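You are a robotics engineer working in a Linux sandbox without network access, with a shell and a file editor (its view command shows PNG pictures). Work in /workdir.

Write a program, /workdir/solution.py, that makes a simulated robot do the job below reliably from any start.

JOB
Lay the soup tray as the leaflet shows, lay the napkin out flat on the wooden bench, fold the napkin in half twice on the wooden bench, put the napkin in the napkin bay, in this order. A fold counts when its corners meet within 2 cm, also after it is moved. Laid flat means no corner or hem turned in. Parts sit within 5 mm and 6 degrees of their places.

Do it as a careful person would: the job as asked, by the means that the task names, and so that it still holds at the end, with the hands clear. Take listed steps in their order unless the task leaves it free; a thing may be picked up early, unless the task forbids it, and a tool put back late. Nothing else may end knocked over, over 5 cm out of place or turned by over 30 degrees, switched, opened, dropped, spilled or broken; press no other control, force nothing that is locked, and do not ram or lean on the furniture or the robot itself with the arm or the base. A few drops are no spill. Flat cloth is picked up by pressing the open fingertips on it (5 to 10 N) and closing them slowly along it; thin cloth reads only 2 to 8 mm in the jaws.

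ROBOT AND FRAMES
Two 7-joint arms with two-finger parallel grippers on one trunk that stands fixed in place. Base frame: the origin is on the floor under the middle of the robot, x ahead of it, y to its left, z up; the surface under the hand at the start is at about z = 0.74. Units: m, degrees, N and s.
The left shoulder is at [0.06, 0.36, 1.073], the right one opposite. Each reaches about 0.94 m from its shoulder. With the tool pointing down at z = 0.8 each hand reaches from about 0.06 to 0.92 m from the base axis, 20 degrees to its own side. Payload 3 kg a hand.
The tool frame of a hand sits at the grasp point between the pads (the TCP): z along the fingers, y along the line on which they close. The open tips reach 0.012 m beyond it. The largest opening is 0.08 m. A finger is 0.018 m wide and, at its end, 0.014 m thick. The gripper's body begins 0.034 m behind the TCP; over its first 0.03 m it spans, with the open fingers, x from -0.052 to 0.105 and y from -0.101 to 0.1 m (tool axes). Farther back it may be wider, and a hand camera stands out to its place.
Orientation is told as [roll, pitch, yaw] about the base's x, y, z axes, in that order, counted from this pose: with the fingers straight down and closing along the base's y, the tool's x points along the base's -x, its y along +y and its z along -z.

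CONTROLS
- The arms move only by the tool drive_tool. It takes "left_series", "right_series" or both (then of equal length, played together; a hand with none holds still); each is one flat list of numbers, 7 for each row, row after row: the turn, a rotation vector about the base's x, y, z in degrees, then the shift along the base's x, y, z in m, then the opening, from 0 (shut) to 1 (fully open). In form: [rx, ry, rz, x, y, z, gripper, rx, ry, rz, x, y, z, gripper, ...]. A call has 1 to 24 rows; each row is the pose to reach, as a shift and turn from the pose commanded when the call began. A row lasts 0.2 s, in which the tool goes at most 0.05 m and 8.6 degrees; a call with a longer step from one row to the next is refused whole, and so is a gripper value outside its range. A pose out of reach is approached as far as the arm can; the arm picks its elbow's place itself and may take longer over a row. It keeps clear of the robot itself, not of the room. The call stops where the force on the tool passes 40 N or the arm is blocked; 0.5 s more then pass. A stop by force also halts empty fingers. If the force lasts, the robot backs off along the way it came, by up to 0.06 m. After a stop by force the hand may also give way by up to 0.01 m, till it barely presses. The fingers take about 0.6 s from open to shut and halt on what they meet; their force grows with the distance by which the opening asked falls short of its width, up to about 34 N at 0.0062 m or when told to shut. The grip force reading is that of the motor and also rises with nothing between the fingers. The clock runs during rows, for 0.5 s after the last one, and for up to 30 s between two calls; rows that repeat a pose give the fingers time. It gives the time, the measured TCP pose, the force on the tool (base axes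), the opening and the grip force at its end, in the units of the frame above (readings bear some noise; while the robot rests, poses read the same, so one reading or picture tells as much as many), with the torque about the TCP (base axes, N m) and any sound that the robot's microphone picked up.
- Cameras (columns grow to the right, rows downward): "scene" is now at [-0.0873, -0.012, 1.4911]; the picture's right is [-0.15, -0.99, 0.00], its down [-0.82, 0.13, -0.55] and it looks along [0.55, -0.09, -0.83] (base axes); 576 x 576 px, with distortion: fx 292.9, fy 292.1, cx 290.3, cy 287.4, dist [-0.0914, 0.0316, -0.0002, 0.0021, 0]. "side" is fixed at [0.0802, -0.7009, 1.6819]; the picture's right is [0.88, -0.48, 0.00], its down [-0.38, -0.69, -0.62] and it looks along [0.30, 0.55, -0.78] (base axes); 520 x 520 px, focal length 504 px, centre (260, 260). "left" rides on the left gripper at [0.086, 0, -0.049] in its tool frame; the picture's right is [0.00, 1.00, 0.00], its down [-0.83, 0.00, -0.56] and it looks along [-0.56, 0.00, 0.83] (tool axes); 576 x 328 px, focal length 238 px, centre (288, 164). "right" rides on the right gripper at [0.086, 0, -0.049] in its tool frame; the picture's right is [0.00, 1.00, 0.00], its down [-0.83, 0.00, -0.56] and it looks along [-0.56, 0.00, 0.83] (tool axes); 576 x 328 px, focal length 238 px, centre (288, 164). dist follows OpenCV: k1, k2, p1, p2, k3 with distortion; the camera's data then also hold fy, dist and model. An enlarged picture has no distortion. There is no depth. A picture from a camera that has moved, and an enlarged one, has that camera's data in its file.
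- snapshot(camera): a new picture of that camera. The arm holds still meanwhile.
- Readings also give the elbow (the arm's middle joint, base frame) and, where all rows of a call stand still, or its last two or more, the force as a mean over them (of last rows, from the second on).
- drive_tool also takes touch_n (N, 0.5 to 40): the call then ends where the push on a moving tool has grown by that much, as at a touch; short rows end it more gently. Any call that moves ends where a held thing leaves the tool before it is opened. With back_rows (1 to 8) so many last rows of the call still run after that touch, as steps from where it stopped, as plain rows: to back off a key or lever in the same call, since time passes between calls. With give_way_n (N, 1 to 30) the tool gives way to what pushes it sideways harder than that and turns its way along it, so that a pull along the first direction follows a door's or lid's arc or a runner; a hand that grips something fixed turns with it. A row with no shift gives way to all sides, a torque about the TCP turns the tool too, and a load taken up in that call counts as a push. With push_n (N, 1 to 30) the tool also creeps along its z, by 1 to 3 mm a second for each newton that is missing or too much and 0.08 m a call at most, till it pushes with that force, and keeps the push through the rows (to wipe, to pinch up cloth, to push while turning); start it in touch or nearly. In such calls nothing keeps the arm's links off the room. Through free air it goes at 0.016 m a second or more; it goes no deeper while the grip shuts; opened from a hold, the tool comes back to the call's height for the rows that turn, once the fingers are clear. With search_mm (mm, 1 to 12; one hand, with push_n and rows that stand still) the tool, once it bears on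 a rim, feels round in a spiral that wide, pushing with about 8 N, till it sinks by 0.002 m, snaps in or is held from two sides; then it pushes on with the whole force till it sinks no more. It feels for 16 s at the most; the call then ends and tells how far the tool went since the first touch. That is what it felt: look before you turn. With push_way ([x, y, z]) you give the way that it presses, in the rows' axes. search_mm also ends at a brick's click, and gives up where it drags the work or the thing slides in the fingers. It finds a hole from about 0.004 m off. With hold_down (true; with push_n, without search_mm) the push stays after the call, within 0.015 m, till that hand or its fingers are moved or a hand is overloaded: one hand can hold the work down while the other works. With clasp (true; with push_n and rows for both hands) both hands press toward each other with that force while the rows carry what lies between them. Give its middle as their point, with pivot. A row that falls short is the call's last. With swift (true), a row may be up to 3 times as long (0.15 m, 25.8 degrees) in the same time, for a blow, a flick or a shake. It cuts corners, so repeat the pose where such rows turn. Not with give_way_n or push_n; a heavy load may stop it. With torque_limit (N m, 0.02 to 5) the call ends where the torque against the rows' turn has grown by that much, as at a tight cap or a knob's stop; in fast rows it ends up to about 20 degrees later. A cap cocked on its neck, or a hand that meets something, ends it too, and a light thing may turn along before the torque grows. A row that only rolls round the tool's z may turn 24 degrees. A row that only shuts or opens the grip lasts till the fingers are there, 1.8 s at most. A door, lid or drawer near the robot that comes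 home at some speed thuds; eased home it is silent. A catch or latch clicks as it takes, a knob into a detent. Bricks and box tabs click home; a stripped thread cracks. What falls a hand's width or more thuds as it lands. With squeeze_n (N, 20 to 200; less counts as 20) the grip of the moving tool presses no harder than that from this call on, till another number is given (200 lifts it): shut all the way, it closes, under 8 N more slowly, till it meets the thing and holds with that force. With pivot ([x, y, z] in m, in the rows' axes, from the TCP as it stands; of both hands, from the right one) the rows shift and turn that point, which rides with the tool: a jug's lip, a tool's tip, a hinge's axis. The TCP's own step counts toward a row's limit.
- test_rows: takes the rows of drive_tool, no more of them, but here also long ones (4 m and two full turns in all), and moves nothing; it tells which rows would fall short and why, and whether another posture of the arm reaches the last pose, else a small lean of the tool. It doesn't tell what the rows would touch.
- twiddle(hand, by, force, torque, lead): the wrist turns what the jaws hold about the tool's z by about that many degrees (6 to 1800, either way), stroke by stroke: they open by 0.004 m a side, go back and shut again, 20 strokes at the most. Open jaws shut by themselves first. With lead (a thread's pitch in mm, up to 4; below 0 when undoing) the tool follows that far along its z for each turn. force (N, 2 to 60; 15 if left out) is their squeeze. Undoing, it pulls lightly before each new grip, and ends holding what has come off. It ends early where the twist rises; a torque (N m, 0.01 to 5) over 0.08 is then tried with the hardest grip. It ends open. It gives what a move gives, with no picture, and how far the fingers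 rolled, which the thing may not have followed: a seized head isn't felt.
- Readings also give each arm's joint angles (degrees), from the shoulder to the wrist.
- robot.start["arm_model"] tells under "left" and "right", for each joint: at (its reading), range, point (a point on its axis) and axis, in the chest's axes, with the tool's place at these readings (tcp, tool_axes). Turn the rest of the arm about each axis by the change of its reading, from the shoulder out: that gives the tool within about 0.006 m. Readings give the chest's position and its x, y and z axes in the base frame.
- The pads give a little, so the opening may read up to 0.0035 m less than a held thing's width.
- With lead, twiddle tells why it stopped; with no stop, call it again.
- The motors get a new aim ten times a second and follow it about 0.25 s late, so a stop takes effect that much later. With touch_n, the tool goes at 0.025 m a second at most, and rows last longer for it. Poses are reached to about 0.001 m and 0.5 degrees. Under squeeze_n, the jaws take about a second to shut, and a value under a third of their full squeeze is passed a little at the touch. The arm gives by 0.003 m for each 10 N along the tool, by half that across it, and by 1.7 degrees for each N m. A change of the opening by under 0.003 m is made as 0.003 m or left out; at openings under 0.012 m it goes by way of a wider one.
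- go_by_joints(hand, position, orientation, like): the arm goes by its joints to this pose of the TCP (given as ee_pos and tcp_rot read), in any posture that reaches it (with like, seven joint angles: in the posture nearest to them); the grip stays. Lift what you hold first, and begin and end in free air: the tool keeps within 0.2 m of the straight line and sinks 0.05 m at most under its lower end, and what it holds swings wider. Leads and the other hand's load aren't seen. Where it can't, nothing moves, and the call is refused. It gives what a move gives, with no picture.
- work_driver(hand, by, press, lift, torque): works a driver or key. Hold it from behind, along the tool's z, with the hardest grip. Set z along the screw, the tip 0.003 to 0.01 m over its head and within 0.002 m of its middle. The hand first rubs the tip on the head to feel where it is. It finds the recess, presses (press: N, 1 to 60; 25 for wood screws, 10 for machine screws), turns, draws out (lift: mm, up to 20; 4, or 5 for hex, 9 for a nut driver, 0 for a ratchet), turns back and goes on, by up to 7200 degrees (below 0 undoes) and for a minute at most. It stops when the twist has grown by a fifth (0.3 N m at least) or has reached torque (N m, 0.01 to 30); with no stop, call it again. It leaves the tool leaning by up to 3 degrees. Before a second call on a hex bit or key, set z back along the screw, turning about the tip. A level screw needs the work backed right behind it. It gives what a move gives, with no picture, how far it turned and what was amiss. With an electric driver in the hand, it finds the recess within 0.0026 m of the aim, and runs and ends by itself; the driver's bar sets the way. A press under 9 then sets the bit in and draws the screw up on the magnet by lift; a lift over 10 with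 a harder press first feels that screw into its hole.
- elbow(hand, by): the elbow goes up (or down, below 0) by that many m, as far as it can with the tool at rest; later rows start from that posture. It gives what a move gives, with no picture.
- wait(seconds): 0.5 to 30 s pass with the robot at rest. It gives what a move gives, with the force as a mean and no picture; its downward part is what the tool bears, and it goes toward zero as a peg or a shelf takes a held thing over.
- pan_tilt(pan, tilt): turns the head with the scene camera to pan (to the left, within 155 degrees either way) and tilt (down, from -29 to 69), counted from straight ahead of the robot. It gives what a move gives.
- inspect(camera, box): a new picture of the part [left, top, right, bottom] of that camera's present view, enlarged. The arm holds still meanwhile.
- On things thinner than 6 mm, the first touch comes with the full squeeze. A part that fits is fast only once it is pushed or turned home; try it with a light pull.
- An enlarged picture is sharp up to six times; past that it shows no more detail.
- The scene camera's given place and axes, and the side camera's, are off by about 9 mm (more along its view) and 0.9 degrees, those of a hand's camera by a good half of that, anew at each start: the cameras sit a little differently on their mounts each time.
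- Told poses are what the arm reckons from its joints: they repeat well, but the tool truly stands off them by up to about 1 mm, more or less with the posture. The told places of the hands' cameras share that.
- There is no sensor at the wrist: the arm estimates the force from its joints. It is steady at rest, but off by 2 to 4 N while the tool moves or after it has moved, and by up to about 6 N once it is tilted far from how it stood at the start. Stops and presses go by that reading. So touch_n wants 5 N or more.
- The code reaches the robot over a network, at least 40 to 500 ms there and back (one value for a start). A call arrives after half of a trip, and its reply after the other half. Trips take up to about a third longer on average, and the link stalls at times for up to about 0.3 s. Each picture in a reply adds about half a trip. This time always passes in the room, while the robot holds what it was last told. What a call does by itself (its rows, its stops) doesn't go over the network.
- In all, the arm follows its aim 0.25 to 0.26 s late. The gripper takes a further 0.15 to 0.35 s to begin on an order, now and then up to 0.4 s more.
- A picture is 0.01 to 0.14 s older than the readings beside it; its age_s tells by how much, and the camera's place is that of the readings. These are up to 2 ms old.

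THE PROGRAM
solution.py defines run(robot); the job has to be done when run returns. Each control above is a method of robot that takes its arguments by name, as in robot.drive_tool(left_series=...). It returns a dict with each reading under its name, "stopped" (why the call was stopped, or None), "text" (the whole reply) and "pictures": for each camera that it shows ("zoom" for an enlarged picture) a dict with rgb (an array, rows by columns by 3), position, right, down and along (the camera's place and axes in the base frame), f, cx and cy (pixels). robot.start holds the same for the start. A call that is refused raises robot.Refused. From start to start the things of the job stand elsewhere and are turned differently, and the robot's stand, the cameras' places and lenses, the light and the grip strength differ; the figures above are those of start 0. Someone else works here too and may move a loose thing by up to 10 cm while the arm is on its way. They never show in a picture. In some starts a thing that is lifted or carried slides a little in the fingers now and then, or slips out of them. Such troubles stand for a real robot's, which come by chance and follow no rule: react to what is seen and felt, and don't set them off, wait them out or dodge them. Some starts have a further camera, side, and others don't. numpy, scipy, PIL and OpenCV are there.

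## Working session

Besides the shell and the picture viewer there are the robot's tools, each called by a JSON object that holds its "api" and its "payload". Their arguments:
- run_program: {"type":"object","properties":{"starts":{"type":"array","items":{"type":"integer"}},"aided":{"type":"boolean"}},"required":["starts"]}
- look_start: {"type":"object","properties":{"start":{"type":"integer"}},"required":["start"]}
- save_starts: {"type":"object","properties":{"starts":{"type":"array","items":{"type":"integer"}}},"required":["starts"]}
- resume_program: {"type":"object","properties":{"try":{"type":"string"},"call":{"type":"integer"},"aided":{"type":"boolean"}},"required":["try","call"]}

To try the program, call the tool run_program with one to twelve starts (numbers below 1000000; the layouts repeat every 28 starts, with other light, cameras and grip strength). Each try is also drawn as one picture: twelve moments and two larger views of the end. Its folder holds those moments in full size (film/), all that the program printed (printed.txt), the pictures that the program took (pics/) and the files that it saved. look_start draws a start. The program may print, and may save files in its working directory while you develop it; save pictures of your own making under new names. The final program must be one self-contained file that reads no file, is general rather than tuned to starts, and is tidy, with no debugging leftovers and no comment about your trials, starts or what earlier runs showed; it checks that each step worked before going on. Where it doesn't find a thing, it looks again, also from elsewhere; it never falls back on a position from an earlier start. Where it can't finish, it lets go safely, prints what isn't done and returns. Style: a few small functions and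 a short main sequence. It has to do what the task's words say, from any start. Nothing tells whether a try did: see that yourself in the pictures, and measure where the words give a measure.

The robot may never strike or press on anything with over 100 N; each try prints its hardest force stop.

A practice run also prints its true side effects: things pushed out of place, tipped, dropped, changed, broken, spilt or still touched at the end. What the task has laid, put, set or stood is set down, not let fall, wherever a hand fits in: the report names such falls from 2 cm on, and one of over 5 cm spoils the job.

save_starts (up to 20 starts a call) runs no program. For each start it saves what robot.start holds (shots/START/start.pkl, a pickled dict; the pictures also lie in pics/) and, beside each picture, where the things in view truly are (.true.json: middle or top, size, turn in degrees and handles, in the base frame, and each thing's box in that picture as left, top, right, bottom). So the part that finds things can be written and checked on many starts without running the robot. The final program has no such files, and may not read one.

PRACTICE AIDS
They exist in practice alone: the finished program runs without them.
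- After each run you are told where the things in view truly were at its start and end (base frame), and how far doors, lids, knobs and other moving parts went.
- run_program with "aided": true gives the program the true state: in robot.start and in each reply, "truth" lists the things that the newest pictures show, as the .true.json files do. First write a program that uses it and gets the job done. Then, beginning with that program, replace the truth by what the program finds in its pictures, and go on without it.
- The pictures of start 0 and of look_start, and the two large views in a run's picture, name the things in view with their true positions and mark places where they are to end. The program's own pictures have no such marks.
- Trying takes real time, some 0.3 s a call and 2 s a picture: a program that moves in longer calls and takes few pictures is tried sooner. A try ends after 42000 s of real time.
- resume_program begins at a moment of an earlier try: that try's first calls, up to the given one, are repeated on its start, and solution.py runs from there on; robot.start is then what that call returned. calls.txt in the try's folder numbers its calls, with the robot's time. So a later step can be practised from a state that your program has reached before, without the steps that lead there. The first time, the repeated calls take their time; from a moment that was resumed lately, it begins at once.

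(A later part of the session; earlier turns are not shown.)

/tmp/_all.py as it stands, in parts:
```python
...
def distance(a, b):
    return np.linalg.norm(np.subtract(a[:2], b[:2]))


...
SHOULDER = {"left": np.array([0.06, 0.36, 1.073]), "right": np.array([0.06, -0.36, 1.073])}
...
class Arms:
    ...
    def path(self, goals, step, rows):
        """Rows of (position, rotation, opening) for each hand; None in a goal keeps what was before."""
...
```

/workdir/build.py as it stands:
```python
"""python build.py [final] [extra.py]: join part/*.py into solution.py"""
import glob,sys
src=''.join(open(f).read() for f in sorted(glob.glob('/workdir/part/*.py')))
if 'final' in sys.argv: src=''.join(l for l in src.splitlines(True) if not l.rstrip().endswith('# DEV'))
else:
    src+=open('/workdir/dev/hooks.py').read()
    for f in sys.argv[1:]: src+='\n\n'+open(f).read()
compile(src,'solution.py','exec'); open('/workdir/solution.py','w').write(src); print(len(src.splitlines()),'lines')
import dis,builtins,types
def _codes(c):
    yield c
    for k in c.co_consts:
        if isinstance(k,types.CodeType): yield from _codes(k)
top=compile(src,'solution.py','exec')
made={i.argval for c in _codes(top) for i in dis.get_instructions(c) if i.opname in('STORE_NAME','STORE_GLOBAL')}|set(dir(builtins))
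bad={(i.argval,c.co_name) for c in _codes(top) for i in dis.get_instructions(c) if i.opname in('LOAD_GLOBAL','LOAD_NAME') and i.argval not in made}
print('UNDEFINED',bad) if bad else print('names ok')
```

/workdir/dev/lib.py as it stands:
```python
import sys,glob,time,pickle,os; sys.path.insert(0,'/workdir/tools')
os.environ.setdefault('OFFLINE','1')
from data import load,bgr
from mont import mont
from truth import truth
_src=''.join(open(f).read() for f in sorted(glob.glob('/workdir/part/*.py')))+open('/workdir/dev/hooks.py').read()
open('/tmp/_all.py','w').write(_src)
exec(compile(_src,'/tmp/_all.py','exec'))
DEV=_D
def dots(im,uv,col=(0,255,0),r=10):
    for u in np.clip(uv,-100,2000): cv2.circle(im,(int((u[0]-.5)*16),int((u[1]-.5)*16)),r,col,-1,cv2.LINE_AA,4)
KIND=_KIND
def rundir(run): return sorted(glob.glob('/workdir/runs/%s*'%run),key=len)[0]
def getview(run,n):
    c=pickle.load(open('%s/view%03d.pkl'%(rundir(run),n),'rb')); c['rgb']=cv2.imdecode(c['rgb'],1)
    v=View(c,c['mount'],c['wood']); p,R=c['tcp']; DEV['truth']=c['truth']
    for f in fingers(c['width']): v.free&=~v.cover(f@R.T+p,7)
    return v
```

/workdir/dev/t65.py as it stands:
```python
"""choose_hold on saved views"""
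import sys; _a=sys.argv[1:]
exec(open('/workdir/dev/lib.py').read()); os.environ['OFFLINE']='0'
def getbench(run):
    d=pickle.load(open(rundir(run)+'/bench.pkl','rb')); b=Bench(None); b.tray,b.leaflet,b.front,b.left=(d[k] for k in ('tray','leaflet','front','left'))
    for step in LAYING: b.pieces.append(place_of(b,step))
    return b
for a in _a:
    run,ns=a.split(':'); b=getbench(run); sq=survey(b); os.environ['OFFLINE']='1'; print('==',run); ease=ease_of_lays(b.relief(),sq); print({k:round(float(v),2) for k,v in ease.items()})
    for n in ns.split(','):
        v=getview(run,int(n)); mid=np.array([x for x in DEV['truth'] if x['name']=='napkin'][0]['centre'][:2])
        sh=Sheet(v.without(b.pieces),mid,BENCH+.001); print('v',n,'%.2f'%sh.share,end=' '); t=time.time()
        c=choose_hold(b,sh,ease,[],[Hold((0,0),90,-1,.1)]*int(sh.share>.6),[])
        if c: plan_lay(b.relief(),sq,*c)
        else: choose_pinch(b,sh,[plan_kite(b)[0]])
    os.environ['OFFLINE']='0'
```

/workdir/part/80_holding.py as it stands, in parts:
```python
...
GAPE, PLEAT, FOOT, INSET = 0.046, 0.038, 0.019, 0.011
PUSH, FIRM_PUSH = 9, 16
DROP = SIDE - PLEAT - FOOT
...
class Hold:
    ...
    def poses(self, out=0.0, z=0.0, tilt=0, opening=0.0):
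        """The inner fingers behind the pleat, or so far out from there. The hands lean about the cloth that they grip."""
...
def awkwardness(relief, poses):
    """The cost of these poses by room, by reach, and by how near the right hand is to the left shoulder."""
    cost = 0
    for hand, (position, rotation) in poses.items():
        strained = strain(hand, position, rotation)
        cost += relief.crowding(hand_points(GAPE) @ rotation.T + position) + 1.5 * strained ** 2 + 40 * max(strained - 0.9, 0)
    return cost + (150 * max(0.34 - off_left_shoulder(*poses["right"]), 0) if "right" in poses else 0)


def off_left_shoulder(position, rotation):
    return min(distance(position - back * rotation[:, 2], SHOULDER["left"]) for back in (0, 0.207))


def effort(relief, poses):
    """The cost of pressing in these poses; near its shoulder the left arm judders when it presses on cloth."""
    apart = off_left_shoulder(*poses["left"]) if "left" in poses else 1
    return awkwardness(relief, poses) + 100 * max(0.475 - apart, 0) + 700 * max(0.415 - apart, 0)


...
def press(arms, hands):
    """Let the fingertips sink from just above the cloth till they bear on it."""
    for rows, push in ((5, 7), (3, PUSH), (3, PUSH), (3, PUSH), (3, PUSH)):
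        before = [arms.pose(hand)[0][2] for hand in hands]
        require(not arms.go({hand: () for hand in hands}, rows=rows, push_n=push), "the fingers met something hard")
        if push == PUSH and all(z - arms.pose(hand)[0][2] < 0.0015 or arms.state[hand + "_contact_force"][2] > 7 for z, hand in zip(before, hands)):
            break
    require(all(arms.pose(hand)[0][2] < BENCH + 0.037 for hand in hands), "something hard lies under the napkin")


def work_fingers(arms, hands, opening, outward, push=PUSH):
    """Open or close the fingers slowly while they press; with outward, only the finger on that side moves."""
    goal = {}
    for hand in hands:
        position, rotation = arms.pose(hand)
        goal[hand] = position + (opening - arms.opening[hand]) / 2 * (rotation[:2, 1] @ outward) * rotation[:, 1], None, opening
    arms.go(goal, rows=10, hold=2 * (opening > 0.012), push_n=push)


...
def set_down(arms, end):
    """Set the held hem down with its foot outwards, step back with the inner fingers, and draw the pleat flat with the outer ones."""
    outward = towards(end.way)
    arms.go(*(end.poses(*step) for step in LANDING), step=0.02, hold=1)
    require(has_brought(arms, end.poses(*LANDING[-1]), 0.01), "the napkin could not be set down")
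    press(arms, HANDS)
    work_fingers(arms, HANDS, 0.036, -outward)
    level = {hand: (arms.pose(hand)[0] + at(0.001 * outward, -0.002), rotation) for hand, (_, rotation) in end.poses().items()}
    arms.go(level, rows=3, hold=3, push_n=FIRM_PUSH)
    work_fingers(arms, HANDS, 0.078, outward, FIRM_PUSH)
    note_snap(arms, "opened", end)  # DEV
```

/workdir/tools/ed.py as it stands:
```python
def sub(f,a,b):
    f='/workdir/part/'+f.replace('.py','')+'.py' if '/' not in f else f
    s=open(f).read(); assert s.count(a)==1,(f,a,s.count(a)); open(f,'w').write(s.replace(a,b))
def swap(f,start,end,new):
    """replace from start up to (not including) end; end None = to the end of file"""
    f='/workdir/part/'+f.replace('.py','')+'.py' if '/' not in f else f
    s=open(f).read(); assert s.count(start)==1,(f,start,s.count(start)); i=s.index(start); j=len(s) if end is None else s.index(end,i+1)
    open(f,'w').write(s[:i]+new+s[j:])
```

```bash
cd /workdir; python - <<'E'
import sys; sys.path.insert(0,'/workdir/tools')
from ed import *
f='80_holding'
sub(f,'''    apart = off_left_shoulder(*poses["left"]) if "left" in poses else 1
''','''    apart = off_left_shoulder(*poses["left"]) if "left" in poses else 1
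''')
sub(f,'''(150 * max(0.34 - off_left_shoulder(*poses["right"]), 0) if "right" in poses else 0)''','''(150 * max(0.34 - off_left_shoulder(*poses["right"], (0, 0.207)), 0) if "right" in poses else 0)''')
sub(f,'''def off_left_shoulder(position, rotation):
    return min(distance(position - back * rotation[:, 2], SHOULDER["left"]) for back in (0, 0.207))''','''def off_left_shoulder(position, rotation, backs=(0.207,)):
    """How far the wrist, or the nearest of these places behind the fingers, is from the left shoulder."""
    return min(distance(position - back * rotation[:, 2], SHOULDER["left"]) for back in backs)''')
sub(f,'rows=rows, push_n=push), "the fingers met','rows=rows, push_n=push, push_way=PLUMB), "the fingers met')
sub(f,'hold=2 * (opening > 0.012), push_n=push)','hold=2 * (opening > 0.012), push_n=push, push_way=PLUMB)')
sub(f,'rows=3, hold=3, push_n=FIRM_PUSH)','rows=3, hold=3, push_n=FIRM_PUSH, push_way=PLUMB)')
sub(f,'PUSH, FIRM_PUSH = 9, 16','PUSH, FIRM_PUSH, PLUMB = 9, 16, [0, 0, -1]')
E
python dev/t65.py 101_start39:15,16,19,20,21,23 2>&1 | grep -E "by one|kite" | cut -c1-150; python build.py dev/cloth_run.py
```

```text
kite ([0.5 0.6105] 70) 24.38
by one 3.615 ([0.4865 0.3875] 4.7)
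kite ([0.5 0.6105] 70) 24.38
by one 4.661 ([0.3913 0.3352] 1.3)
kite ([0.5 0.6105] 70) 24.38
by one 4.623 ([0.4588 0.4225] 5.3)
kite ([0.5 0.6105] 70) 24.38
by one 4.223 ([0.472 0.4432] 4.7)
kite ([0.5 0.6105] 70) 24.38
by one 4.832 ([0.4505 0.4423] 5.3)
kite ([0.5 0.6105] 70) 24.38
by one 4.98 ([0.4377 0.4656] 5.3)
2293 lines
names ok
```

{"api": "run_program", "payload": {"starts": [25,39,46,50,41,32,33,44,40,35,48,49], "aided": true}}

```text
start 25: the program ran to its end; ended at 1282 s after 690 calls; force stops 0; side effects: none; picture: runs/103_start25/film.png
truly, at the start (base frame, m): soup tray middle [0.504, -0.088, 0.751], turned 95.0 degrees; straw bowl stand middle [0.378, -0.387, 0.762], turned -87.0 degrees; clay soup bowl middle [0.353, -0.53, 0.781], turned 116.0 degrees; soup bowl lid middle [0.492, -0.51, 0.771], turned -92.0 degrees; sauce dish middle [0.637, -0.489, 0.767], turned 69.0 degrees; sauce dish middle [0.622, -0.566, 0.767], turned -92.0 degrees; sauce dish middle [0.545, -0.583, 0.767], turned -92.0 degrees; cork coaster middle [0.486, -0.406, 0.757], turned -92.0 degrees; red clay tumbler middle [0.593, -0.38, 0.786], turned -164.0 degrees; salt shaker middle [0.716, -0.45, 0.769], turned -102.0 degrees; napkin middle [0.826, 0.347, 0.756], its own corners [[0.795, 0.313, 0.741], [0.743, 0.365, 0.751], [0.843, 0.463, 0.741], [0.904, 0.255, 0.741]], 35% lying open; wooden bench top [0.68, -0.15, 0.74], turned -90.0 degrees; napkin bay top [0.556, -0.146, 0.746], turned 95.0 degrees; table ware board middle [0.49, -0.492, 0.745], turned -92.0 degrees; tray leaflet middle [0.835, -0.103, 0.873], turned -82.0 degrees
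truly, at the end (base frame, m): soup tray middle [0.504, -0.088, 0.751], turned 95.0 degrees; straw bowl stand middle [0.378, -0.387, 0.762], turned -87.0 degrees; clay soup bowl middle [0.353, -0.53, 0.781], turned 116.0 degrees; soup bowl lid middle [0.492, -0.51, 0.771], turned -92.0 degrees; sauce dish middle [0.637, -0.489, 0.767], turned 69.0 degrees; sauce dish middle [0.622, -0.566, 0.767], turned -92.0 degrees; sauce dish middle [0.545, -0.583, 0.767], turned -92.0 degrees; cork coaster middle [0.486, -0.406, 0.757], turned -92.0 degrees; red clay tumbler middle [0.593, -0.38, 0.786], turned -164.0 degrees; salt shaker middle [0.716, -0.45, 0.769], turned -102.0 degrees; napkin middle [0.56, 0.336, 0.747], its own corners [[0.565, 0.185, 0.741], [0.611, 0.227, 0.741], [0.598, 0.389, 0.743], [0.412, 0.365, 0.741]], 51% lying open; wooden bench top [0.68, -0.15, 0.74], turned -90.0 degrees; napkin bay top [0.556, -0.146, 0.746], turned 95.0 degrees; table ware board middle [0.49, -0.492, 0.745], turned -92.0 degrees

start 39: the program ran to its end; ended at 1310 s after 643 calls; force stops 1, the hardest at 48 N; side effects: none; picture: runs/103_start39/film.png
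truly, at the start (base frame, m): soup tray middle [0.439, 0.071, 0.751], turned -75.0 degrees; straw bowl stand middle [0.305, -0.295, 0.762], turned -86.0 degrees; clay soup bowl middle [0.296, -0.448, 0.781], turned -156.0 degrees; soup bowl lid middle [0.425, -0.371, 0.771], turned -86.0 degrees; sauce dish middle [0.566, -0.275, 0.767], turned 21.0 degrees; sauce dish middle [0.56, -0.415, 0.767], turned -86.0 degrees; sauce dish middle [0.553, -0.487, 0.757], turned 91.0 degrees; cork coaster middle [0.409, -0.268, 0.757], turned -86.0 degrees; red clay tumbler middle [0.489, -0.255, 0.786], turned 1.0 degrees; salt shaker middle [0.648, -0.347, 0.769], turned -42.0 degrees; napkin middle [0.774, 0.465, 0.754], its own corners [[0.736, 0.44, 0.741], [0.692, 0.497, 0.753], [0.79, 0.607, 0.741], [0.866, 0.376, 0.741]], 37% lying open; wooden bench top [0.63, 0.0, 0.74], turned -90.0 degrees; napkin bay top [0.377, 0.119, 0.746], turned -75.0 degrees; tray leaflet middle [0.778, 0.003, 0.873], turned -88.0 degrees; table ware board middle [0.421, -0.354, 0.745], turned -86.0 degrees
truly, at the end (base frame, m): soup tray middle [0.439, 0.071, 0.751], turned -75.0 degrees; straw bowl stand middle [0.305, -0.295, 0.762], turned -86.0 degrees; clay soup bowl middle [0.296, -0.448, 0.781], turned -156.0 degrees; soup bowl lid middle [0.425, -0.371, 0.771], turned -86.0 degrees; sauce dish middle [0.566, -0.275, 0.767], turned 21.0 degrees; sauce dish middle [0.56, -0.415, 0.767], turned -86.0 degrees; sauce dish middle [0.553, -0.487, 0.757], turned 91.0 degrees; cork coaster middle [0.409, -0.268, 0.757], turned -86.0 degrees; red clay tumbler middle [0.489, -0.255, 0.786], turned 1.0 degrees; salt shaker middle [0.648, -0.347, 0.769], turned -42.0 degrees; napkin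 middle [0.571, 0.411, 0.744], its own corners [[0.663, 0.245, 0.741], [0.708, 0.387, 0.744], [0.431, 0.463, 0.741], [0.391, 0.361, 0.741]], 66% lying open; wooden bench top [0.63, 0.0, 0.74], turned -90.0 degrees; napkin bay top [0.377, 0.119, 0.746], turned -75.0 degrees; table ware board middle [0.421, -0.354, 0.745], turned -86.0 degrees

start 46: the program ran to its end; ended at 1233 s after 671 calls; force stops 0; side effects: none; picture: runs/103_start46/film.png
truly, at the start (base frame, m): soup tray middle [0.432, -0.034, 0.751], turned -179.0 degrees; straw bowl stand middle [0.328, -0.379, 0.762], turned -90.0 degrees; clay soup bowl middle [0.289, -0.595, 0.776], turned -143.0 degrees; soup bowl lid middle [0.443, -0.463, 0.771], turned -90.0 degrees; sauce dish middle [0.629, -0.43, 0.757], turned -17.0 degrees; sauce dish middle [0.554, -0.464, 0.767], turned -179.0 degrees; sauce dish middle [0.462, -0.587, 0.757], turned -13.0 degrees; cork coaster middle [0.43, -0.34, 0.757], turned 94.0 degrees; red clay tumbler middle [0.509, -0.339, 0.786], turned -2.0 degrees; salt shaker middle [0.635, -0.353, 0.769], turned -138.0 degrees; napkin middle [0.806, 0.356, 0.754], its own corners [[0.768, 0.331, 0.74], [0.716, 0.378, 0.761], [0.8, 0.514, 0.741], [0.915, 0.277, 0.741]], 40% lying open; wooden bench top [0.63, -0.1, 0.74], turned -90.0 degrees; napkin bay top [0.492, 0.015, 0.746], turned -179.0 degrees; tray leaflet middle [0.76, -0.019, 0.873], turned -96.0 degrees; table ware board middle [0.44, -0.445, 0.745], turned -90.0 degrees
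truly, at the end (base frame, m): soup tray middle [0.432, -0.034, 0.751], turned -179.0 degrees; straw bowl stand middle [0.328, -0.379, 0.762], turned -90.0 degrees; clay soup bowl middle [0.289, -0.595, 0.776], turned -143.0 degrees; soup bowl lid middle [0.443, -0.463, 0.771], turned -90.0 degrees; sauce dish middle [0.629, -0.43, 0.757], turned -17.0 degrees; sauce dish middle [0.554, -0.464, 0.767], turned -179.0 degrees; sauce dish middle [0.462, -0.587, 0.757], turned -13.0 degrees; cork coaster middle [0.43, -0.34, 0.757], turned 94.0 degrees; red clay tumbler middle [0.509, -0.339, 0.786], turned -2.0 degrees; salt shaker middle [0.635, -0.353, 0.769], turned -138.0 degrees; napkin middle [0.495, 0.016, 0.753], its own corners [[0.543, 0.101, 0.747], [0.542, 0.1, 0.748], [0.546, 0.102, 0.749], [0.541, 0.098, 0.751]], 24% lying open; wooden bench top [0.63, -0.1, 0.74], turned -90.0 degrees; napkin bay top [0.492, 0.015, 0.746], turned -179.0 degrees; table ware board middle [0.44, -0.445, 0.745], turned -90.0 degrees; yellow t-shirt middle [0.769, -0.635, 0.775], its own corners (two of the hem, then the upper outer ends) [[0.689, -0.63, 0.742], [0.764, -0.612, 0.741], [0.786, -0.733, 0.741], [0.709, -0.562, 0.743]], the middle of its top edge [0.861, -0.687, 0.742], 17% lying open

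start 50: the program ran to its end; ended at 1296 s after 691 calls; force stops 0; side effects: none; picture: runs/103_start50/film.png
truly, at the start (base frame, m): soup tray middle [0.479, -0.099, 0.751], turned 107.0 degrees; straw bowl stand middle [0.378, -0.379, 0.762], turned -90.0 degrees; clay soup bowl middle [0.382, -0.507, 0.781], turned -90.0 degrees; soup bowl lid middle [0.493, -0.463, 0.771], turned -90.0 degrees; sauce dish middle [0.625, -0.425, 0.767], turned -90.0 degrees; sauce dish middle [0.615, -0.555, 0.767], turned 92.0 degrees; sauce dish middle [0.548, -0.535, 0.767], turned -90.0 degrees; cork coaster middle [0.484, -0.359, 0.757], turned -90.0 degrees; red clay tumbler middle [0.721, -0.405, 0.776], turned 157.0 degrees; salt shaker middle [0.679, -0.492, 0.769], turned 6.0 degrees; napkin middle [0.812, 0.377, 0.757], its own corners [[0.798, 0.33, 0.74], [0.737, 0.368, 0.742], [0.76, 0.524, 0.741], [0.913, 0.341, 0.741]], 33% lying open; wooden bench top [0.68, -0.1, 0.74], turned -90.0 degrees; napkin bay top [0.541, -0.145, 0.746], turned 107.0 degrees; tray leaflet middle [0.807, -0.134, 0.873], turned -96.0 degrees; table ware board middle [0.49, -0.445, 0.745], turned -90.0 degrees
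truly, at the end (base frame, m): soup tray middle [0.479, -0.099, 0.751], turned 107.0 degrees; straw bowl stand middle [0.378, -0.379, 0.762], turned -90.0 degrees; clay soup bowl middle [0.382, -0.507, 0.781], turned -90.0 degrees; soup bowl lid middle [0.493, -0.463, 0.771], turned -90.0 degrees; sauce dish middle [0.625, -0.425, 0.767], turned -90.0 degrees; sauce dish middle [0.615, -0.555, 0.767], turned 92.0 degrees; sauce dish middle [0.548, -0.535, 0.767], turned -90.0 degrees; cork coaster middle [0.484, -0.359, 0.757], turned -90.0 degrees; red clay tumbler middle [0.721, -0.405, 0.776], turned 157.0 degrees; salt shaker middle [0.679, -0.492, 0.769], turned 6.0 degrees; napkin middle [0.606, 0.36, 0.743], its own corners [[0.533, 0.546, 0.742], [0.675, 0.486, 0.751], [0.6, 0.2, 0.741], [0.455, 0.273, 0.741]], 75% lying open; wooden bench top [0.68, -0.1, 0.74], turned -90.0 degrees; napkin bay top [0.541, -0.145, 0.746], turned 107.0 degrees; table ware board middle [0.49, -0.445, 0.745], turned -90.0 degrees

start 41: the program ran to its end; ended at 1273 s after 662 calls; force stops 0; side effects: none; picture: runs/103_start41/film.png
truly, at the start (base frame, m): soup tray middle [0.462, -0.021, 0.751], turned 87.0 degrees; straw bowl stand middle [0.328, -0.379, 0.762], turned -90.0 degrees; clay soup bowl middle [0.283, -0.579, 0.778], turned 178.0 degrees; soup bowl lid middle [0.443, -0.463, 0.771], turned -90.0 degrees; sauce dish middle [0.681, -0.464, 0.757], turned 21.0 degrees; sauce dish middle [0.541, -0.559, 0.767], turned 68.0 degrees; sauce dish middle [0.413, -0.584, 0.762], turned -105.0 degrees; cork coaster middle [0.434, -0.359, 0.757], turned -90.0 degrees; red clay tumbler middle [0.518, -0.359, 0.786], turned -90.0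 degrees; salt shaker middle [0.65, -0.393, 0.757], turned 80.0 degrees; napkin middle [0.815, 0.35, 0.755], its own corners [[0.795, 0.305, 0.741], [0.73, 0.351, 0.741], [0.773, 0.383, 0.772], [0.936, 0.319, 0.742]], 33% lying open; wooden bench top [0.63, -0.1, 0.74], turned -90.0 degrees; napkin bay top [0.505, -0.085, 0.746], turned 87.0 degrees; tray leaflet middle [0.773, -0.178, 0.873], turned -94.0 degrees; table ware board middle [0.44, -0.445, 0.745], turned -90.0 degrees
truly, at the end (base frame, m): soup tray middle [0.462, -0.021, 0.751], turned 87.0 degrees; straw bowl stand middle [0.328, -0.379, 0.762], turned -90.0 degrees; clay soup bowl middle [0.283, -0.579, 0.778], turned 178.0 degrees; soup bowl lid middle [0.443, -0.463, 0.771], turned -90.0 degrees; sauce dish middle [0.681, -0.464, 0.757], turned 21.0 degrees; sauce dish middle [0.541, -0.559, 0.767], turned 68.0 degrees; sauce dish middle [0.413, -0.584, 0.762], turned -105.0 degrees; cork coaster middle [0.434, -0.359, 0.757], turned -90.0 degrees; red clay tumbler middle [0.518, -0.359, 0.786], turned -90.0 degrees; salt shaker middle [0.65, -0.393, 0.757], turned 80.0 degrees; napkin middle [0.478, 0.401, 0.742], its own corners [[0.336, 0.552, 0.746], [0.606, 0.533, 0.741], [0.634, 0.252, 0.741], [0.329, 0.252, 0.748]], 94% lying open; wooden bench top [0.63, -0.1, 0.74], turned -90.0 degrees; napkin bay top [0.505, -0.085, 0.746], turned 87.0 degrees; table ware board middle [0.44, -0.445, 0.745], turned -90.0 degrees; tray leaflet middle [0.773, -0.178, 0.873], turned -94.0 degrees

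start 32: the program ran to its end; ended at 1335 s after 696 calls; force stops 0; side effects: none; picture: runs/103_start32/film.png
truly, at the start (base frame, m): soup tray middle [0.407, -0.07, 0.751], turned -90.0 degrees; straw bowl stand middle [0.328, -0.379, 0.762], turned -90.0 degrees; clay soup bowl middle [0.306, -0.55, 0.781], turned -68.0 degrees; soup bowl lid middle [0.443, -0.463, 0.771], turned -90.0 degrees; sauce dish middle [0.556, -0.407, 0.767], turned 140.0 degrees; sauce dish middle [0.575, -0.515, 0.767], turned -90.0 degrees; sauce dish middle [0.447, -0.589, 0.757], turned -46.0 degrees; cork coaster middle [0.434, -0.359, 0.757], turned -90.0 degrees; red clay tumbler middle [0.669, -0.376, 0.776], turned 114.0 degrees; salt shaker middle [0.671, -0.511, 0.769], turned -133.0 degrees; napkin middle [0.813, 0.384, 0.757], its own corners [[0.787, 0.36, 0.741], [0.762, 0.389, 0.758], [0.758, 0.452, 0.742], [0.905, 0.324, 0.741]], 28% lying open; wooden bench top [0.63, -0.1, 0.74], turned -90.0 degrees; napkin bay top [0.361, -0.008, 0.746], turned -90.0 degrees; tray leaflet middle [0.732, -0.098, 0.873], turned -91.0 degrees; table ware board middle [0.44, -0.445, 0.745], turned -90.0 degrees; yellow t-shirt middle [0.769, -0.635, 0.775], its own corners (two of the hem, then the upper outer ends) [[0.689, -0.63, 0.742], [0.764, -0.612, 0.741], [0.786, -0.733, 0.741], [0.709, -0.562, 0.743]], the middle of its top edge [0.861, -0.687, 0.742], 17% lying open
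truly, at the end (base frame, m): soup tray middle [0.407, -0.07, 0.751], turned -90.0 degrees; straw bowl stand middle [0.328, -0.379, 0.762], turned -90.0 degrees; clay soup bowl middle [0.306, -0.55, 0.781], turned -68.0 degrees; soup bowl lid middle [0.443, -0.463, 0.771], turned -90.0 degrees; sauce dish middle [0.556, -0.407, 0.767], turned 140.0 degrees; sauce dish middle [0.575, -0.515, 0.767], turned -90.0 degrees; sauce dish middle [0.447, -0.589, 0.757], turned -46.0 degrees; cork coaster middle [0.434, -0.359, 0.757], turned -90.0 degrees; red clay tumbler middle [0.669, -0.376, 0.776], turned 114.0 degrees; salt shaker middle [0.671, -0.511, 0.769], turned -133.0 degrees; napkin middle [0.533, 0.344, 0.742], its own corners [[0.728, 0.384, 0.741], [0.518, 0.552, 0.747], [0.322, 0.319, 0.741], [0.564, 0.133, 0.741]], 95% lying open; wooden bench top [0.63, -0.1, 0.74], turned -90.0 degrees; napkin bay top [0.361, -0.008, 0.746], turned -90.0 degrees; table ware board middle [0.44, -0.445, 0.745], turned -90.0 degrees; tray leaflet middle [0.732, -0.098, 0.873], turned -91.0 degrees

start 33: the program ran to its end; ended at 1029 s after 489 calls; force stops 1, the hardest at 62 N; side effects: none; picture: runs/103_start33/film.png
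truly, at the start (base frame, m): soup tray middle [0.422, -0.096, 0.751], turned -95.0 degrees; straw bowl stand middle [0.294, -0.4, 0.762], turned 126.0 degrees; clay soup bowl middle [0.288, -0.564, 0.781], turned -72.0 degrees; soup bowl lid middle [0.443, -0.463, 0.771], turned -90.0 degrees; sauce dish middle [0.658, -0.497, 0.757], turned -161.0 degrees; sauce dish middle [0.572, -0.581, 0.762], turned 173.0 degrees; sauce dish middle [0.392, -0.589, 0.763], turned 172.0 degrees; cork coaster middle [0.459, -0.348, 0.757], turned 71.0 degrees; red clay tumbler middle [0.584, -0.498, 0.786], turned -1.0 degrees; salt shaker middle [0.671, -0.373, 0.769], turned 136.0 degrees; napkin middle [0.798, 0.344, 0.754], its own corners [[0.763, 0.317, 0.741], [0.714, 0.378, 0.742], [0.771, 0.426, 0.744], [0.888, 0.259, 0.741]], 34% lying open; wooden bench top [0.63, -0.1, 0.74], turned -90.0 degrees; napkin bay top [0.381, -0.03, 0.746], turned -95.0 degrees; tray leaflet middle [0.706, -0.007, 0.873], turned -91.0 degrees; table ware board middle [0.44, -0.445, 0.745], turned -90.0 degrees
truly, at the end (base frame, m): soup tray middle [0.422, -0.096, 0.751], turned -95.0 degrees; straw bowl stand middle [0.294, -0.4, 0.762], turned 126.0 degrees; clay soup bowl middle [0.288, -0.564, 0.781], turned -72.0 degrees; soup bowl lid middle [0.443, -0.463, 0.771], turned -90.0 degrees; sauce dish middle [0.658, -0.497, 0.757], turned -161.0 degrees; sauce dish middle [0.572, -0.581, 0.762], turned 173.0 degrees; sauce dish middle [0.392, -0.589, 0.763], turned 172.0 degrees; cork coaster middle [0.459, -0.348, 0.757], turned 71.0 degrees; red clay tumbler middle [0.584, -0.498, 0.786], turned -1.0 degrees; salt shaker middle [0.671, -0.373, 0.769], turned 136.0 degrees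; napkin middle [0.387, -0.024, 0.755], its own corners [[0.446, 0.052, 0.748], [0.441, 0.051, 0.754], [0.443, 0.056, 0.747], [0.438, 0.053, 0.749]], 22% lying open; wooden bench top [0.63, -0.1, 0.74], turned -90.0 degrees; napkin bay top [0.381, -0.03, 0.746], turned -95.0 degrees; table ware board middle [0.44, -0.445, 0.745], turned -90.0 degrees; yellow t-shirt middle [0.769, -0.635, 0.775], its own corners (two of the hem, then the upper outer ends) [[0.689, -0.63, 0.742], [0.764, -0.612, 0.741], [0.786, -0.733, 0.741], [0.709, -0.562, 0.743]], the middle of its top edge [0.861, -0.687, 0.742], 17% lying open

start 44: the program ran to its end; ended at 1092 s after 566 calls; force stops 0; side effects: none; picture: runs/103_start44/film.png
truly, at the start (base frame, m): soup tray middle [0.485, -0.08, 0.751], turned -89.0 degrees; straw bowl stand middle [0.359, -0.337, 0.762], turned 108.0 degrees; clay soup bowl middle [0.343, -0.487, 0.781], turned -89.0 degrees; soup bowl lid middle [0.493, -0.413, 0.771], turned -90.0 degrees; sauce dish middle [0.625, -0.375, 0.767], turned -90.0 degrees; sauce dish middle [0.625, -0.465, 0.767], turned -90.0 degrees; sauce dish middle [0.548, -0.485, 0.767], turned -90.0 degrees; cork coaster middle [0.512, -0.302, 0.757], turned 81.0 degrees; red clay tumbler middle [0.587, -0.295, 0.786], turned -88.0 degrees; salt shaker middle [0.721, -0.371, 0.769], turned 175.0 degrees; napkin middle [0.835, 0.449, 0.758], its own corners [[0.805, 0.414, 0.741], [0.781, 0.473, 0.786], [0.78, 0.499, 0.749], [0.905, 0.384, 0.741]], 26% lying open; wooden bench top [0.68, -0.05, 0.74], turned -90.0 degrees; napkin bay top [0.437, -0.019, 0.746], turned -89.0 degrees; tray leaflet middle [0.808, -0.026, 0.873], turned -83.0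 degrees; table ware board middle [0.49, -0.395, 0.745], turned -90.0 degrees
truly, at the end (base frame, m): soup tray middle [0.485, -0.08, 0.751], turned -89.0 degrees; straw bowl stand middle [0.359, -0.337, 0.762], turned 108.0 degrees; clay soup bowl middle [0.343, -0.487, 0.781], turned -89.0 degrees; soup bowl lid middle [0.493, -0.413, 0.771], turned -90.0 degrees; sauce dish middle [0.625, -0.375, 0.767], turned -90.0 degrees; sauce dish middle [0.625, -0.465, 0.767], turned -90.0 degrees; sauce dish middle [0.548, -0.485, 0.767], turned -90.0 degrees; cork coaster middle [0.512, -0.302, 0.757], turned 81.0 degrees; red clay tumbler middle [0.587, -0.295, 0.786], turned -88.0 degrees; salt shaker middle [0.721, -0.371, 0.769], turned 175.0 degrees; napkin middle [0.442, -0.015, 0.755], its own corners [[0.499, 0.06, 0.753], [0.498, 0.061, 0.748], [0.49, 0.066, 0.749], [0.487, 0.068, 0.747]], 21% lying open; wooden bench top [0.68, -0.05, 0.74], turned -90.0 degrees; napkin bay top [0.437, -0.019, 0.746], turned -89.0 degrees; table ware board middle [0.49, -0.395, 0.745], turned -90.0 degrees

start 40: the program ran to its end; ended at 950 s after 462 calls; force stops 0; side effects: none; picture: runs/103_start40/film.png
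truly, at the start (base frame, m): soup tray middle [0.433, -0.073, 0.751], turned 5.0 degrees; straw bowl stand middle [0.305, -0.374, 0.762], turned 52.0 degrees; clay soup bowl middle [0.305, -0.55, 0.781], turned 17.0 degrees; soup bowl lid middle [0.443, -0.463, 0.771], turned -90.0 degrees; sauce dish middle [0.602, -0.441, 0.767], turned 36.0 degrees; sauce dish middle [0.547, -0.539, 0.767], turned 5.0 degrees; sauce dish middle [0.464, -0.588, 0.757], turned 120.0 degrees; cork coaster middle [0.425, -0.344, 0.757], turned 43.0 degrees; red clay tumbler middle [0.518, -0.359, 0.786], turned -90.0 degrees; salt shaker middle [0.647, -0.364, 0.756], turned 85.0 degrees; napkin middle [0.851, 0.368, 0.756], its own corners [[0.838, 0.332, 0.741], [0.773, 0.366, 0.748], [0.772, 0.422, 0.743], [0.939, 0.353, 0.741]], 27% lying open; wooden bench top [0.63, -0.1, 0.74], turned -90.0 degrees; napkin bay top [0.375, -0.125, 0.746], turned 5.0 degrees; tray leaflet middle [0.768, -0.048, 0.873], turned -81.0 degrees; table ware board middle [0.44, -0.445, 0.745], turned -90.0 degrees
truly, at the end (base frame, m): soup tray middle [0.433, -0.073, 0.751], turned 5.0 degrees; straw bowl stand middle [0.305, -0.374, 0.762], turned 52.0 degrees; clay soup bowl middle [0.305, -0.55, 0.781], turned 17.0 degrees; soup bowl lid middle [0.443, -0.463, 0.771], turned -90.0 degrees; sauce dish middle [0.602, -0.441, 0.767], turned 36.0 degrees; sauce dish middle [0.547, -0.539, 0.767], turned 5.0 degrees; sauce dish middle [0.464, -0.588, 0.757], turned 120.0 degrees; cork coaster middle [0.425, -0.344, 0.757], turned 43.0 degrees; red clay tumbler middle [0.518, -0.359, 0.786], turned -90.0 degrees; salt shaker middle [0.647, -0.364, 0.756], turned 85.0 degrees; napkin middle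 [0.369, -0.128, 0.755], its own corners [[0.326, -0.212, 0.751], [0.323, -0.209, 0.749], [0.321, -0.21, 0.758], [0.352, -0.188, 0.754]], 21% lying open; wooden bench top [0.63, -0.1, 0.74], turned -90.0 degrees; napkin bay top [0.375, -0.125, 0.746], turned 5.0 degrees; table ware board middle [0.44, -0.445, 0.745], turned -90.0 degrees; yellow t-shirt middle [0.769, -0.635, 0.775], its own corners (two of the hem, then the upper outer ends) [[0.689, -0.63, 0.742], [0.764, -0.612, 0.741], [0.786, -0.733, 0.741], [0.709, -0.562, 0.743]], the middle of its top edge [0.861, -0.687, 0.742], 17% lying open

start 35: the program ran to its end; ended at 1265 s after 677 calls; force stops 0; side effects: none; picture: runs/103_start35/film.png
truly, at the start (base frame, m): soup tray middle [0.43, -0.229, 0.751], turned 174.0 degrees; straw bowl stand middle [0.281, -0.474, 0.762], turned -120.0 degrees; clay soup bowl middle [0.307, -0.649, 0.781], turned 22.0 degrees; soup bowl lid middle [0.443, -0.563, 0.771], turned -90.0 degrees; sauce dish middle [0.636, -0.483, 0.757], turned 121.0 degrees; sauce dish middle [0.575, -0.615, 0.767], turned -90.0 degrees; sauce dish middle [0.498, -0.635, 0.767], turned -90.0 degrees; cork coaster middle [0.407, -0.458, 0.757], turned 45.0 degrees; red clay tumbler middle [0.518, -0.459, 0.786], turned -90.0 degrees; salt shaker middle [0.671, -0.554, 0.769], turned 79.0 degrees; napkin middle [0.759, 0.253, 0.754], its own corners [[0.721, 0.243, 0.741], [0.693, 0.318, 0.745], [0.721, 0.322, 0.746], [0.822, 0.145, 0.741]], 29% lying open; wooden bench top [0.63, -0.2, 0.74], turned -90.0 degrees; napkin bay top [0.497, -0.188, 0.746], turned 174.0 degrees; table ware board middle [0.44, -0.545, 0.745], turned -90.0 degrees; tray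 leaflet middle [0.753, -0.102, 0.873], turned -92.0 degrees
truly, at the end (base frame, m): soup tray middle [0.43, -0.229, 0.751], turned 174.0 degrees; straw bowl stand middle [0.281, -0.474, 0.762], turned -120.0 degrees; clay soup bowl middle [0.307, -0.649, 0.781], turned 22.0 degrees; soup bowl lid middle [0.443, -0.563, 0.771], turned -90.0 degrees; sauce dish middle [0.636, -0.483, 0.757], turned 121.0 degrees; sauce dish middle [0.575, -0.615, 0.767], turned -90.0 degrees; sauce dish middle [0.498, -0.635, 0.767], turned -90.0 degrees; cork coaster middle [0.407, -0.458, 0.757], turned 45.0 degrees; red clay tumbler middle [0.518, -0.459, 0.786], turned -90.0 degrees; salt shaker middle [0.671, -0.554, 0.769], turned 79.0 degrees; napkin middle [0.543, 0.22, 0.742], its own corners [[0.558, 0.006, 0.747], [0.757, 0.236, 0.744], [0.53, 0.433, 0.741], [0.337, 0.209, 0.741]], 100% lying open; wooden bench top [0.63, -0.2, 0.74], turned -90.0 degrees; napkin bay top [0.497, -0.188, 0.746], turned 174.0 degrees; tray leaflet middle [0.753, -0.102, 0.873], turned -92.0 degrees

start 48: the program ran to its end; ended at 1290 s after 638 calls; force stops 0; side effects: none; picture: runs/103_start48/film.png
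truly, at the start (base frame, m): soup tray middle [0.401, -0.097, 0.751], turned -90.0 degrees; straw bowl stand middle [0.328, -0.379, 0.762], turned -90.0 degrees; clay soup bowl middle [0.295, -0.545, 0.781], turned 60.0 degrees; soup bowl lid middle [0.443, -0.463, 0.771], turned -90.0 degrees; sauce dish middle [0.621, -0.424, 0.762], turned 4.0 degrees; sauce dish middle [0.575, -0.515, 0.767], turned -90.0 degrees; sauce dish middle [0.561, -0.589, 0.757], turned -17.0 degrees; cork coaster middle [0.434, -0.359, 0.757], turned -90.0 degrees; red clay tumbler middle [0.517, -0.347, 0.786], turned -97.0 degrees; salt shaker middle [0.633, -0.359, 0.769], turned 24.0 degrees; napkin middle [0.793, 0.403, 0.756], its own corners [[0.775, 0.363, 0.74], [0.707, 0.397, 0.743], [0.737, 0.427, 0.757], [0.905, 0.36, 0.741]], 31% lying open; wooden bench top [0.63, -0.1, 0.74], turned -90.0 degrees; napkin bay top [0.354, -0.035, 0.746], turned -90.0 degrees; tray leaflet middle [0.768, -0.072, 0.873], turned -85.0 degrees; table ware board middle [0.44, -0.445, 0.745], turned -90.0 degrees; yellow t-shirt middle [0.769, -0.635, 0.775], its own corners (two of the hem, then the upper outer ends) [[0.689, -0.63, 0.742], [0.764, -0.612, 0.741], [0.786, -0.733, 0.741], [0.709, -0.562, 0.743]], the middle of its top edge [0.861, -0.687, 0.742], 17% lying open
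truly, at the end (base frame, m): soup tray middle [0.401, -0.097, 0.751], turned -90.0 degrees; straw bowl stand middle [0.328, -0.379, 0.762], turned -90.0 degrees; clay soup bowl middle [0.295, -0.545, 0.781], turned 60.0 degrees; soup bowl lid middle [0.443, -0.463, 0.771], turned -90.0 degrees; sauce dish middle [0.621, -0.424, 0.762], turned 4.0 degrees; sauce dish middle [0.575, -0.515, 0.767], turned -90.0 degrees; sauce dish middle [0.561, -0.589, 0.757], turned -17.0 degrees; cork coaster middle [0.434, -0.359, 0.757], turned -90.0 degrees; red clay tumbler middle [0.517, -0.347, 0.786], turned -97.0 degrees; salt shaker middle [0.633, -0.359, 0.769], turned 24.0 degrees; napkin middle [0.503, 0.322, 0.747], its own corners [[0.638, 0.201, 0.741], [0.458, 0.211, 0.741], [0.334, 0.424, 0.741], [0.533, 0.433, 0.75]], 60% lying open; wooden bench top [0.63, -0.1, 0.74], turned -90.0 degrees; napkin bay top [0.354, -0.035, 0.746], turned -90.0 degrees; table ware board middle [0.44, -0.445, 0.745], turned -90.0 degrees

start 49: the program ran to its end; ended at 976 s after 468 calls; force stops 0; side effects: none; picture: runs/103_start49/film.png
truly, at the start (base frame, m): soup tray middle [0.446, -0.054, 0.751], turned 100.0 degrees; straw bowl stand middle [0.318, -0.383, 0.762], turned -88.0 degrees; clay soup bowl middle [0.327, -0.51, 0.781], turned -88.0 degrees; soup bowl lid middle [0.436, -0.462, 0.771], turned -88.0 degrees; sauce dish middle [0.654, -0.365, 0.757], turned -71.0 degrees; sauce dish middle [0.57, -0.509, 0.767], turned -88.0 degrees; sauce dish middle [0.458, -0.587, 0.757], turned 119.0 degrees; cork coaster middle [0.423, -0.359, 0.757], turned -88.0 degrees; red clay tumbler middle [0.507, -0.355, 0.786], turned -88.0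 degrees; salt shaker middle [0.572, -0.349, 0.779], turned -88.0 degrees; napkin middle [0.81, 0.37, 0.757], its own corners [[0.773, 0.35, 0.741], [0.748, 0.423, 0.741], [0.787, 0.449, 0.743], [0.861, 0.271, 0.741]], 29% lying open; wooden bench top [0.63, -0.1, 0.74], turned -90.0 degrees; napkin bay top [0.503, -0.107, 0.746], turned 100.0 degrees; tray leaflet middle [0.783, -0.066, 0.873], turned -100.0 degrees; table ware board middle [0.433, -0.444, 0.745], turned -88.0 degrees
truly, at the end (base frame, m): soup tray middle [0.446, -0.054, 0.751], turned 100.0 degrees; straw bowl stand middle [0.318, -0.383, 0.762], turned -88.0 degrees; clay soup bowl middle [0.327, -0.51, 0.781], turned -88.0 degrees; soup bowl lid middle [0.436, -0.462, 0.771], turned -88.0 degrees; sauce dish middle [0.654, -0.365, 0.757], turned -71.0 degrees; sauce dish middle [0.57, -0.509, 0.767], turned -88.0 degrees; sauce dish middle [0.458, -0.587, 0.757], turned 119.0 degrees; cork coaster middle [0.423, -0.359, 0.757], turned -88.0 degrees; red clay tumbler middle [0.507, -0.355, 0.786], turned -88.0 degrees; salt shaker middle [0.572, -0.349, 0.779], turned -88.0 degrees; napkin middle [0.495, -0.109, 0.755], its own corners [[0.46, -0.202, 0.748], [0.461, -0.2, 0.747], [0.465, -0.197, 0.751], [0.461, -0.199, 0.749]], 21% lying open; wooden bench top [0.63, -0.1, 0.74], turned -90.0 degrees; napkin bay top [0.503, -0.107, 0.746], turned 100.0 degrees; table ware board middle [0.433, -0.444, 0.745], turned -88.0 degrees; yellow t-shirt middle [0.769, -0.635, 0.775], its own corners (two of the hem, then the upper outer ends) [[0.689, -0.63, 0.742], [0.764, -0.612, 0.741], [0.786, -0.733, 0.741], [0.709, -0.562, 0.743]], the middle of its top edge [0.861, -0.687, 0.742], 17% lying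 open
```

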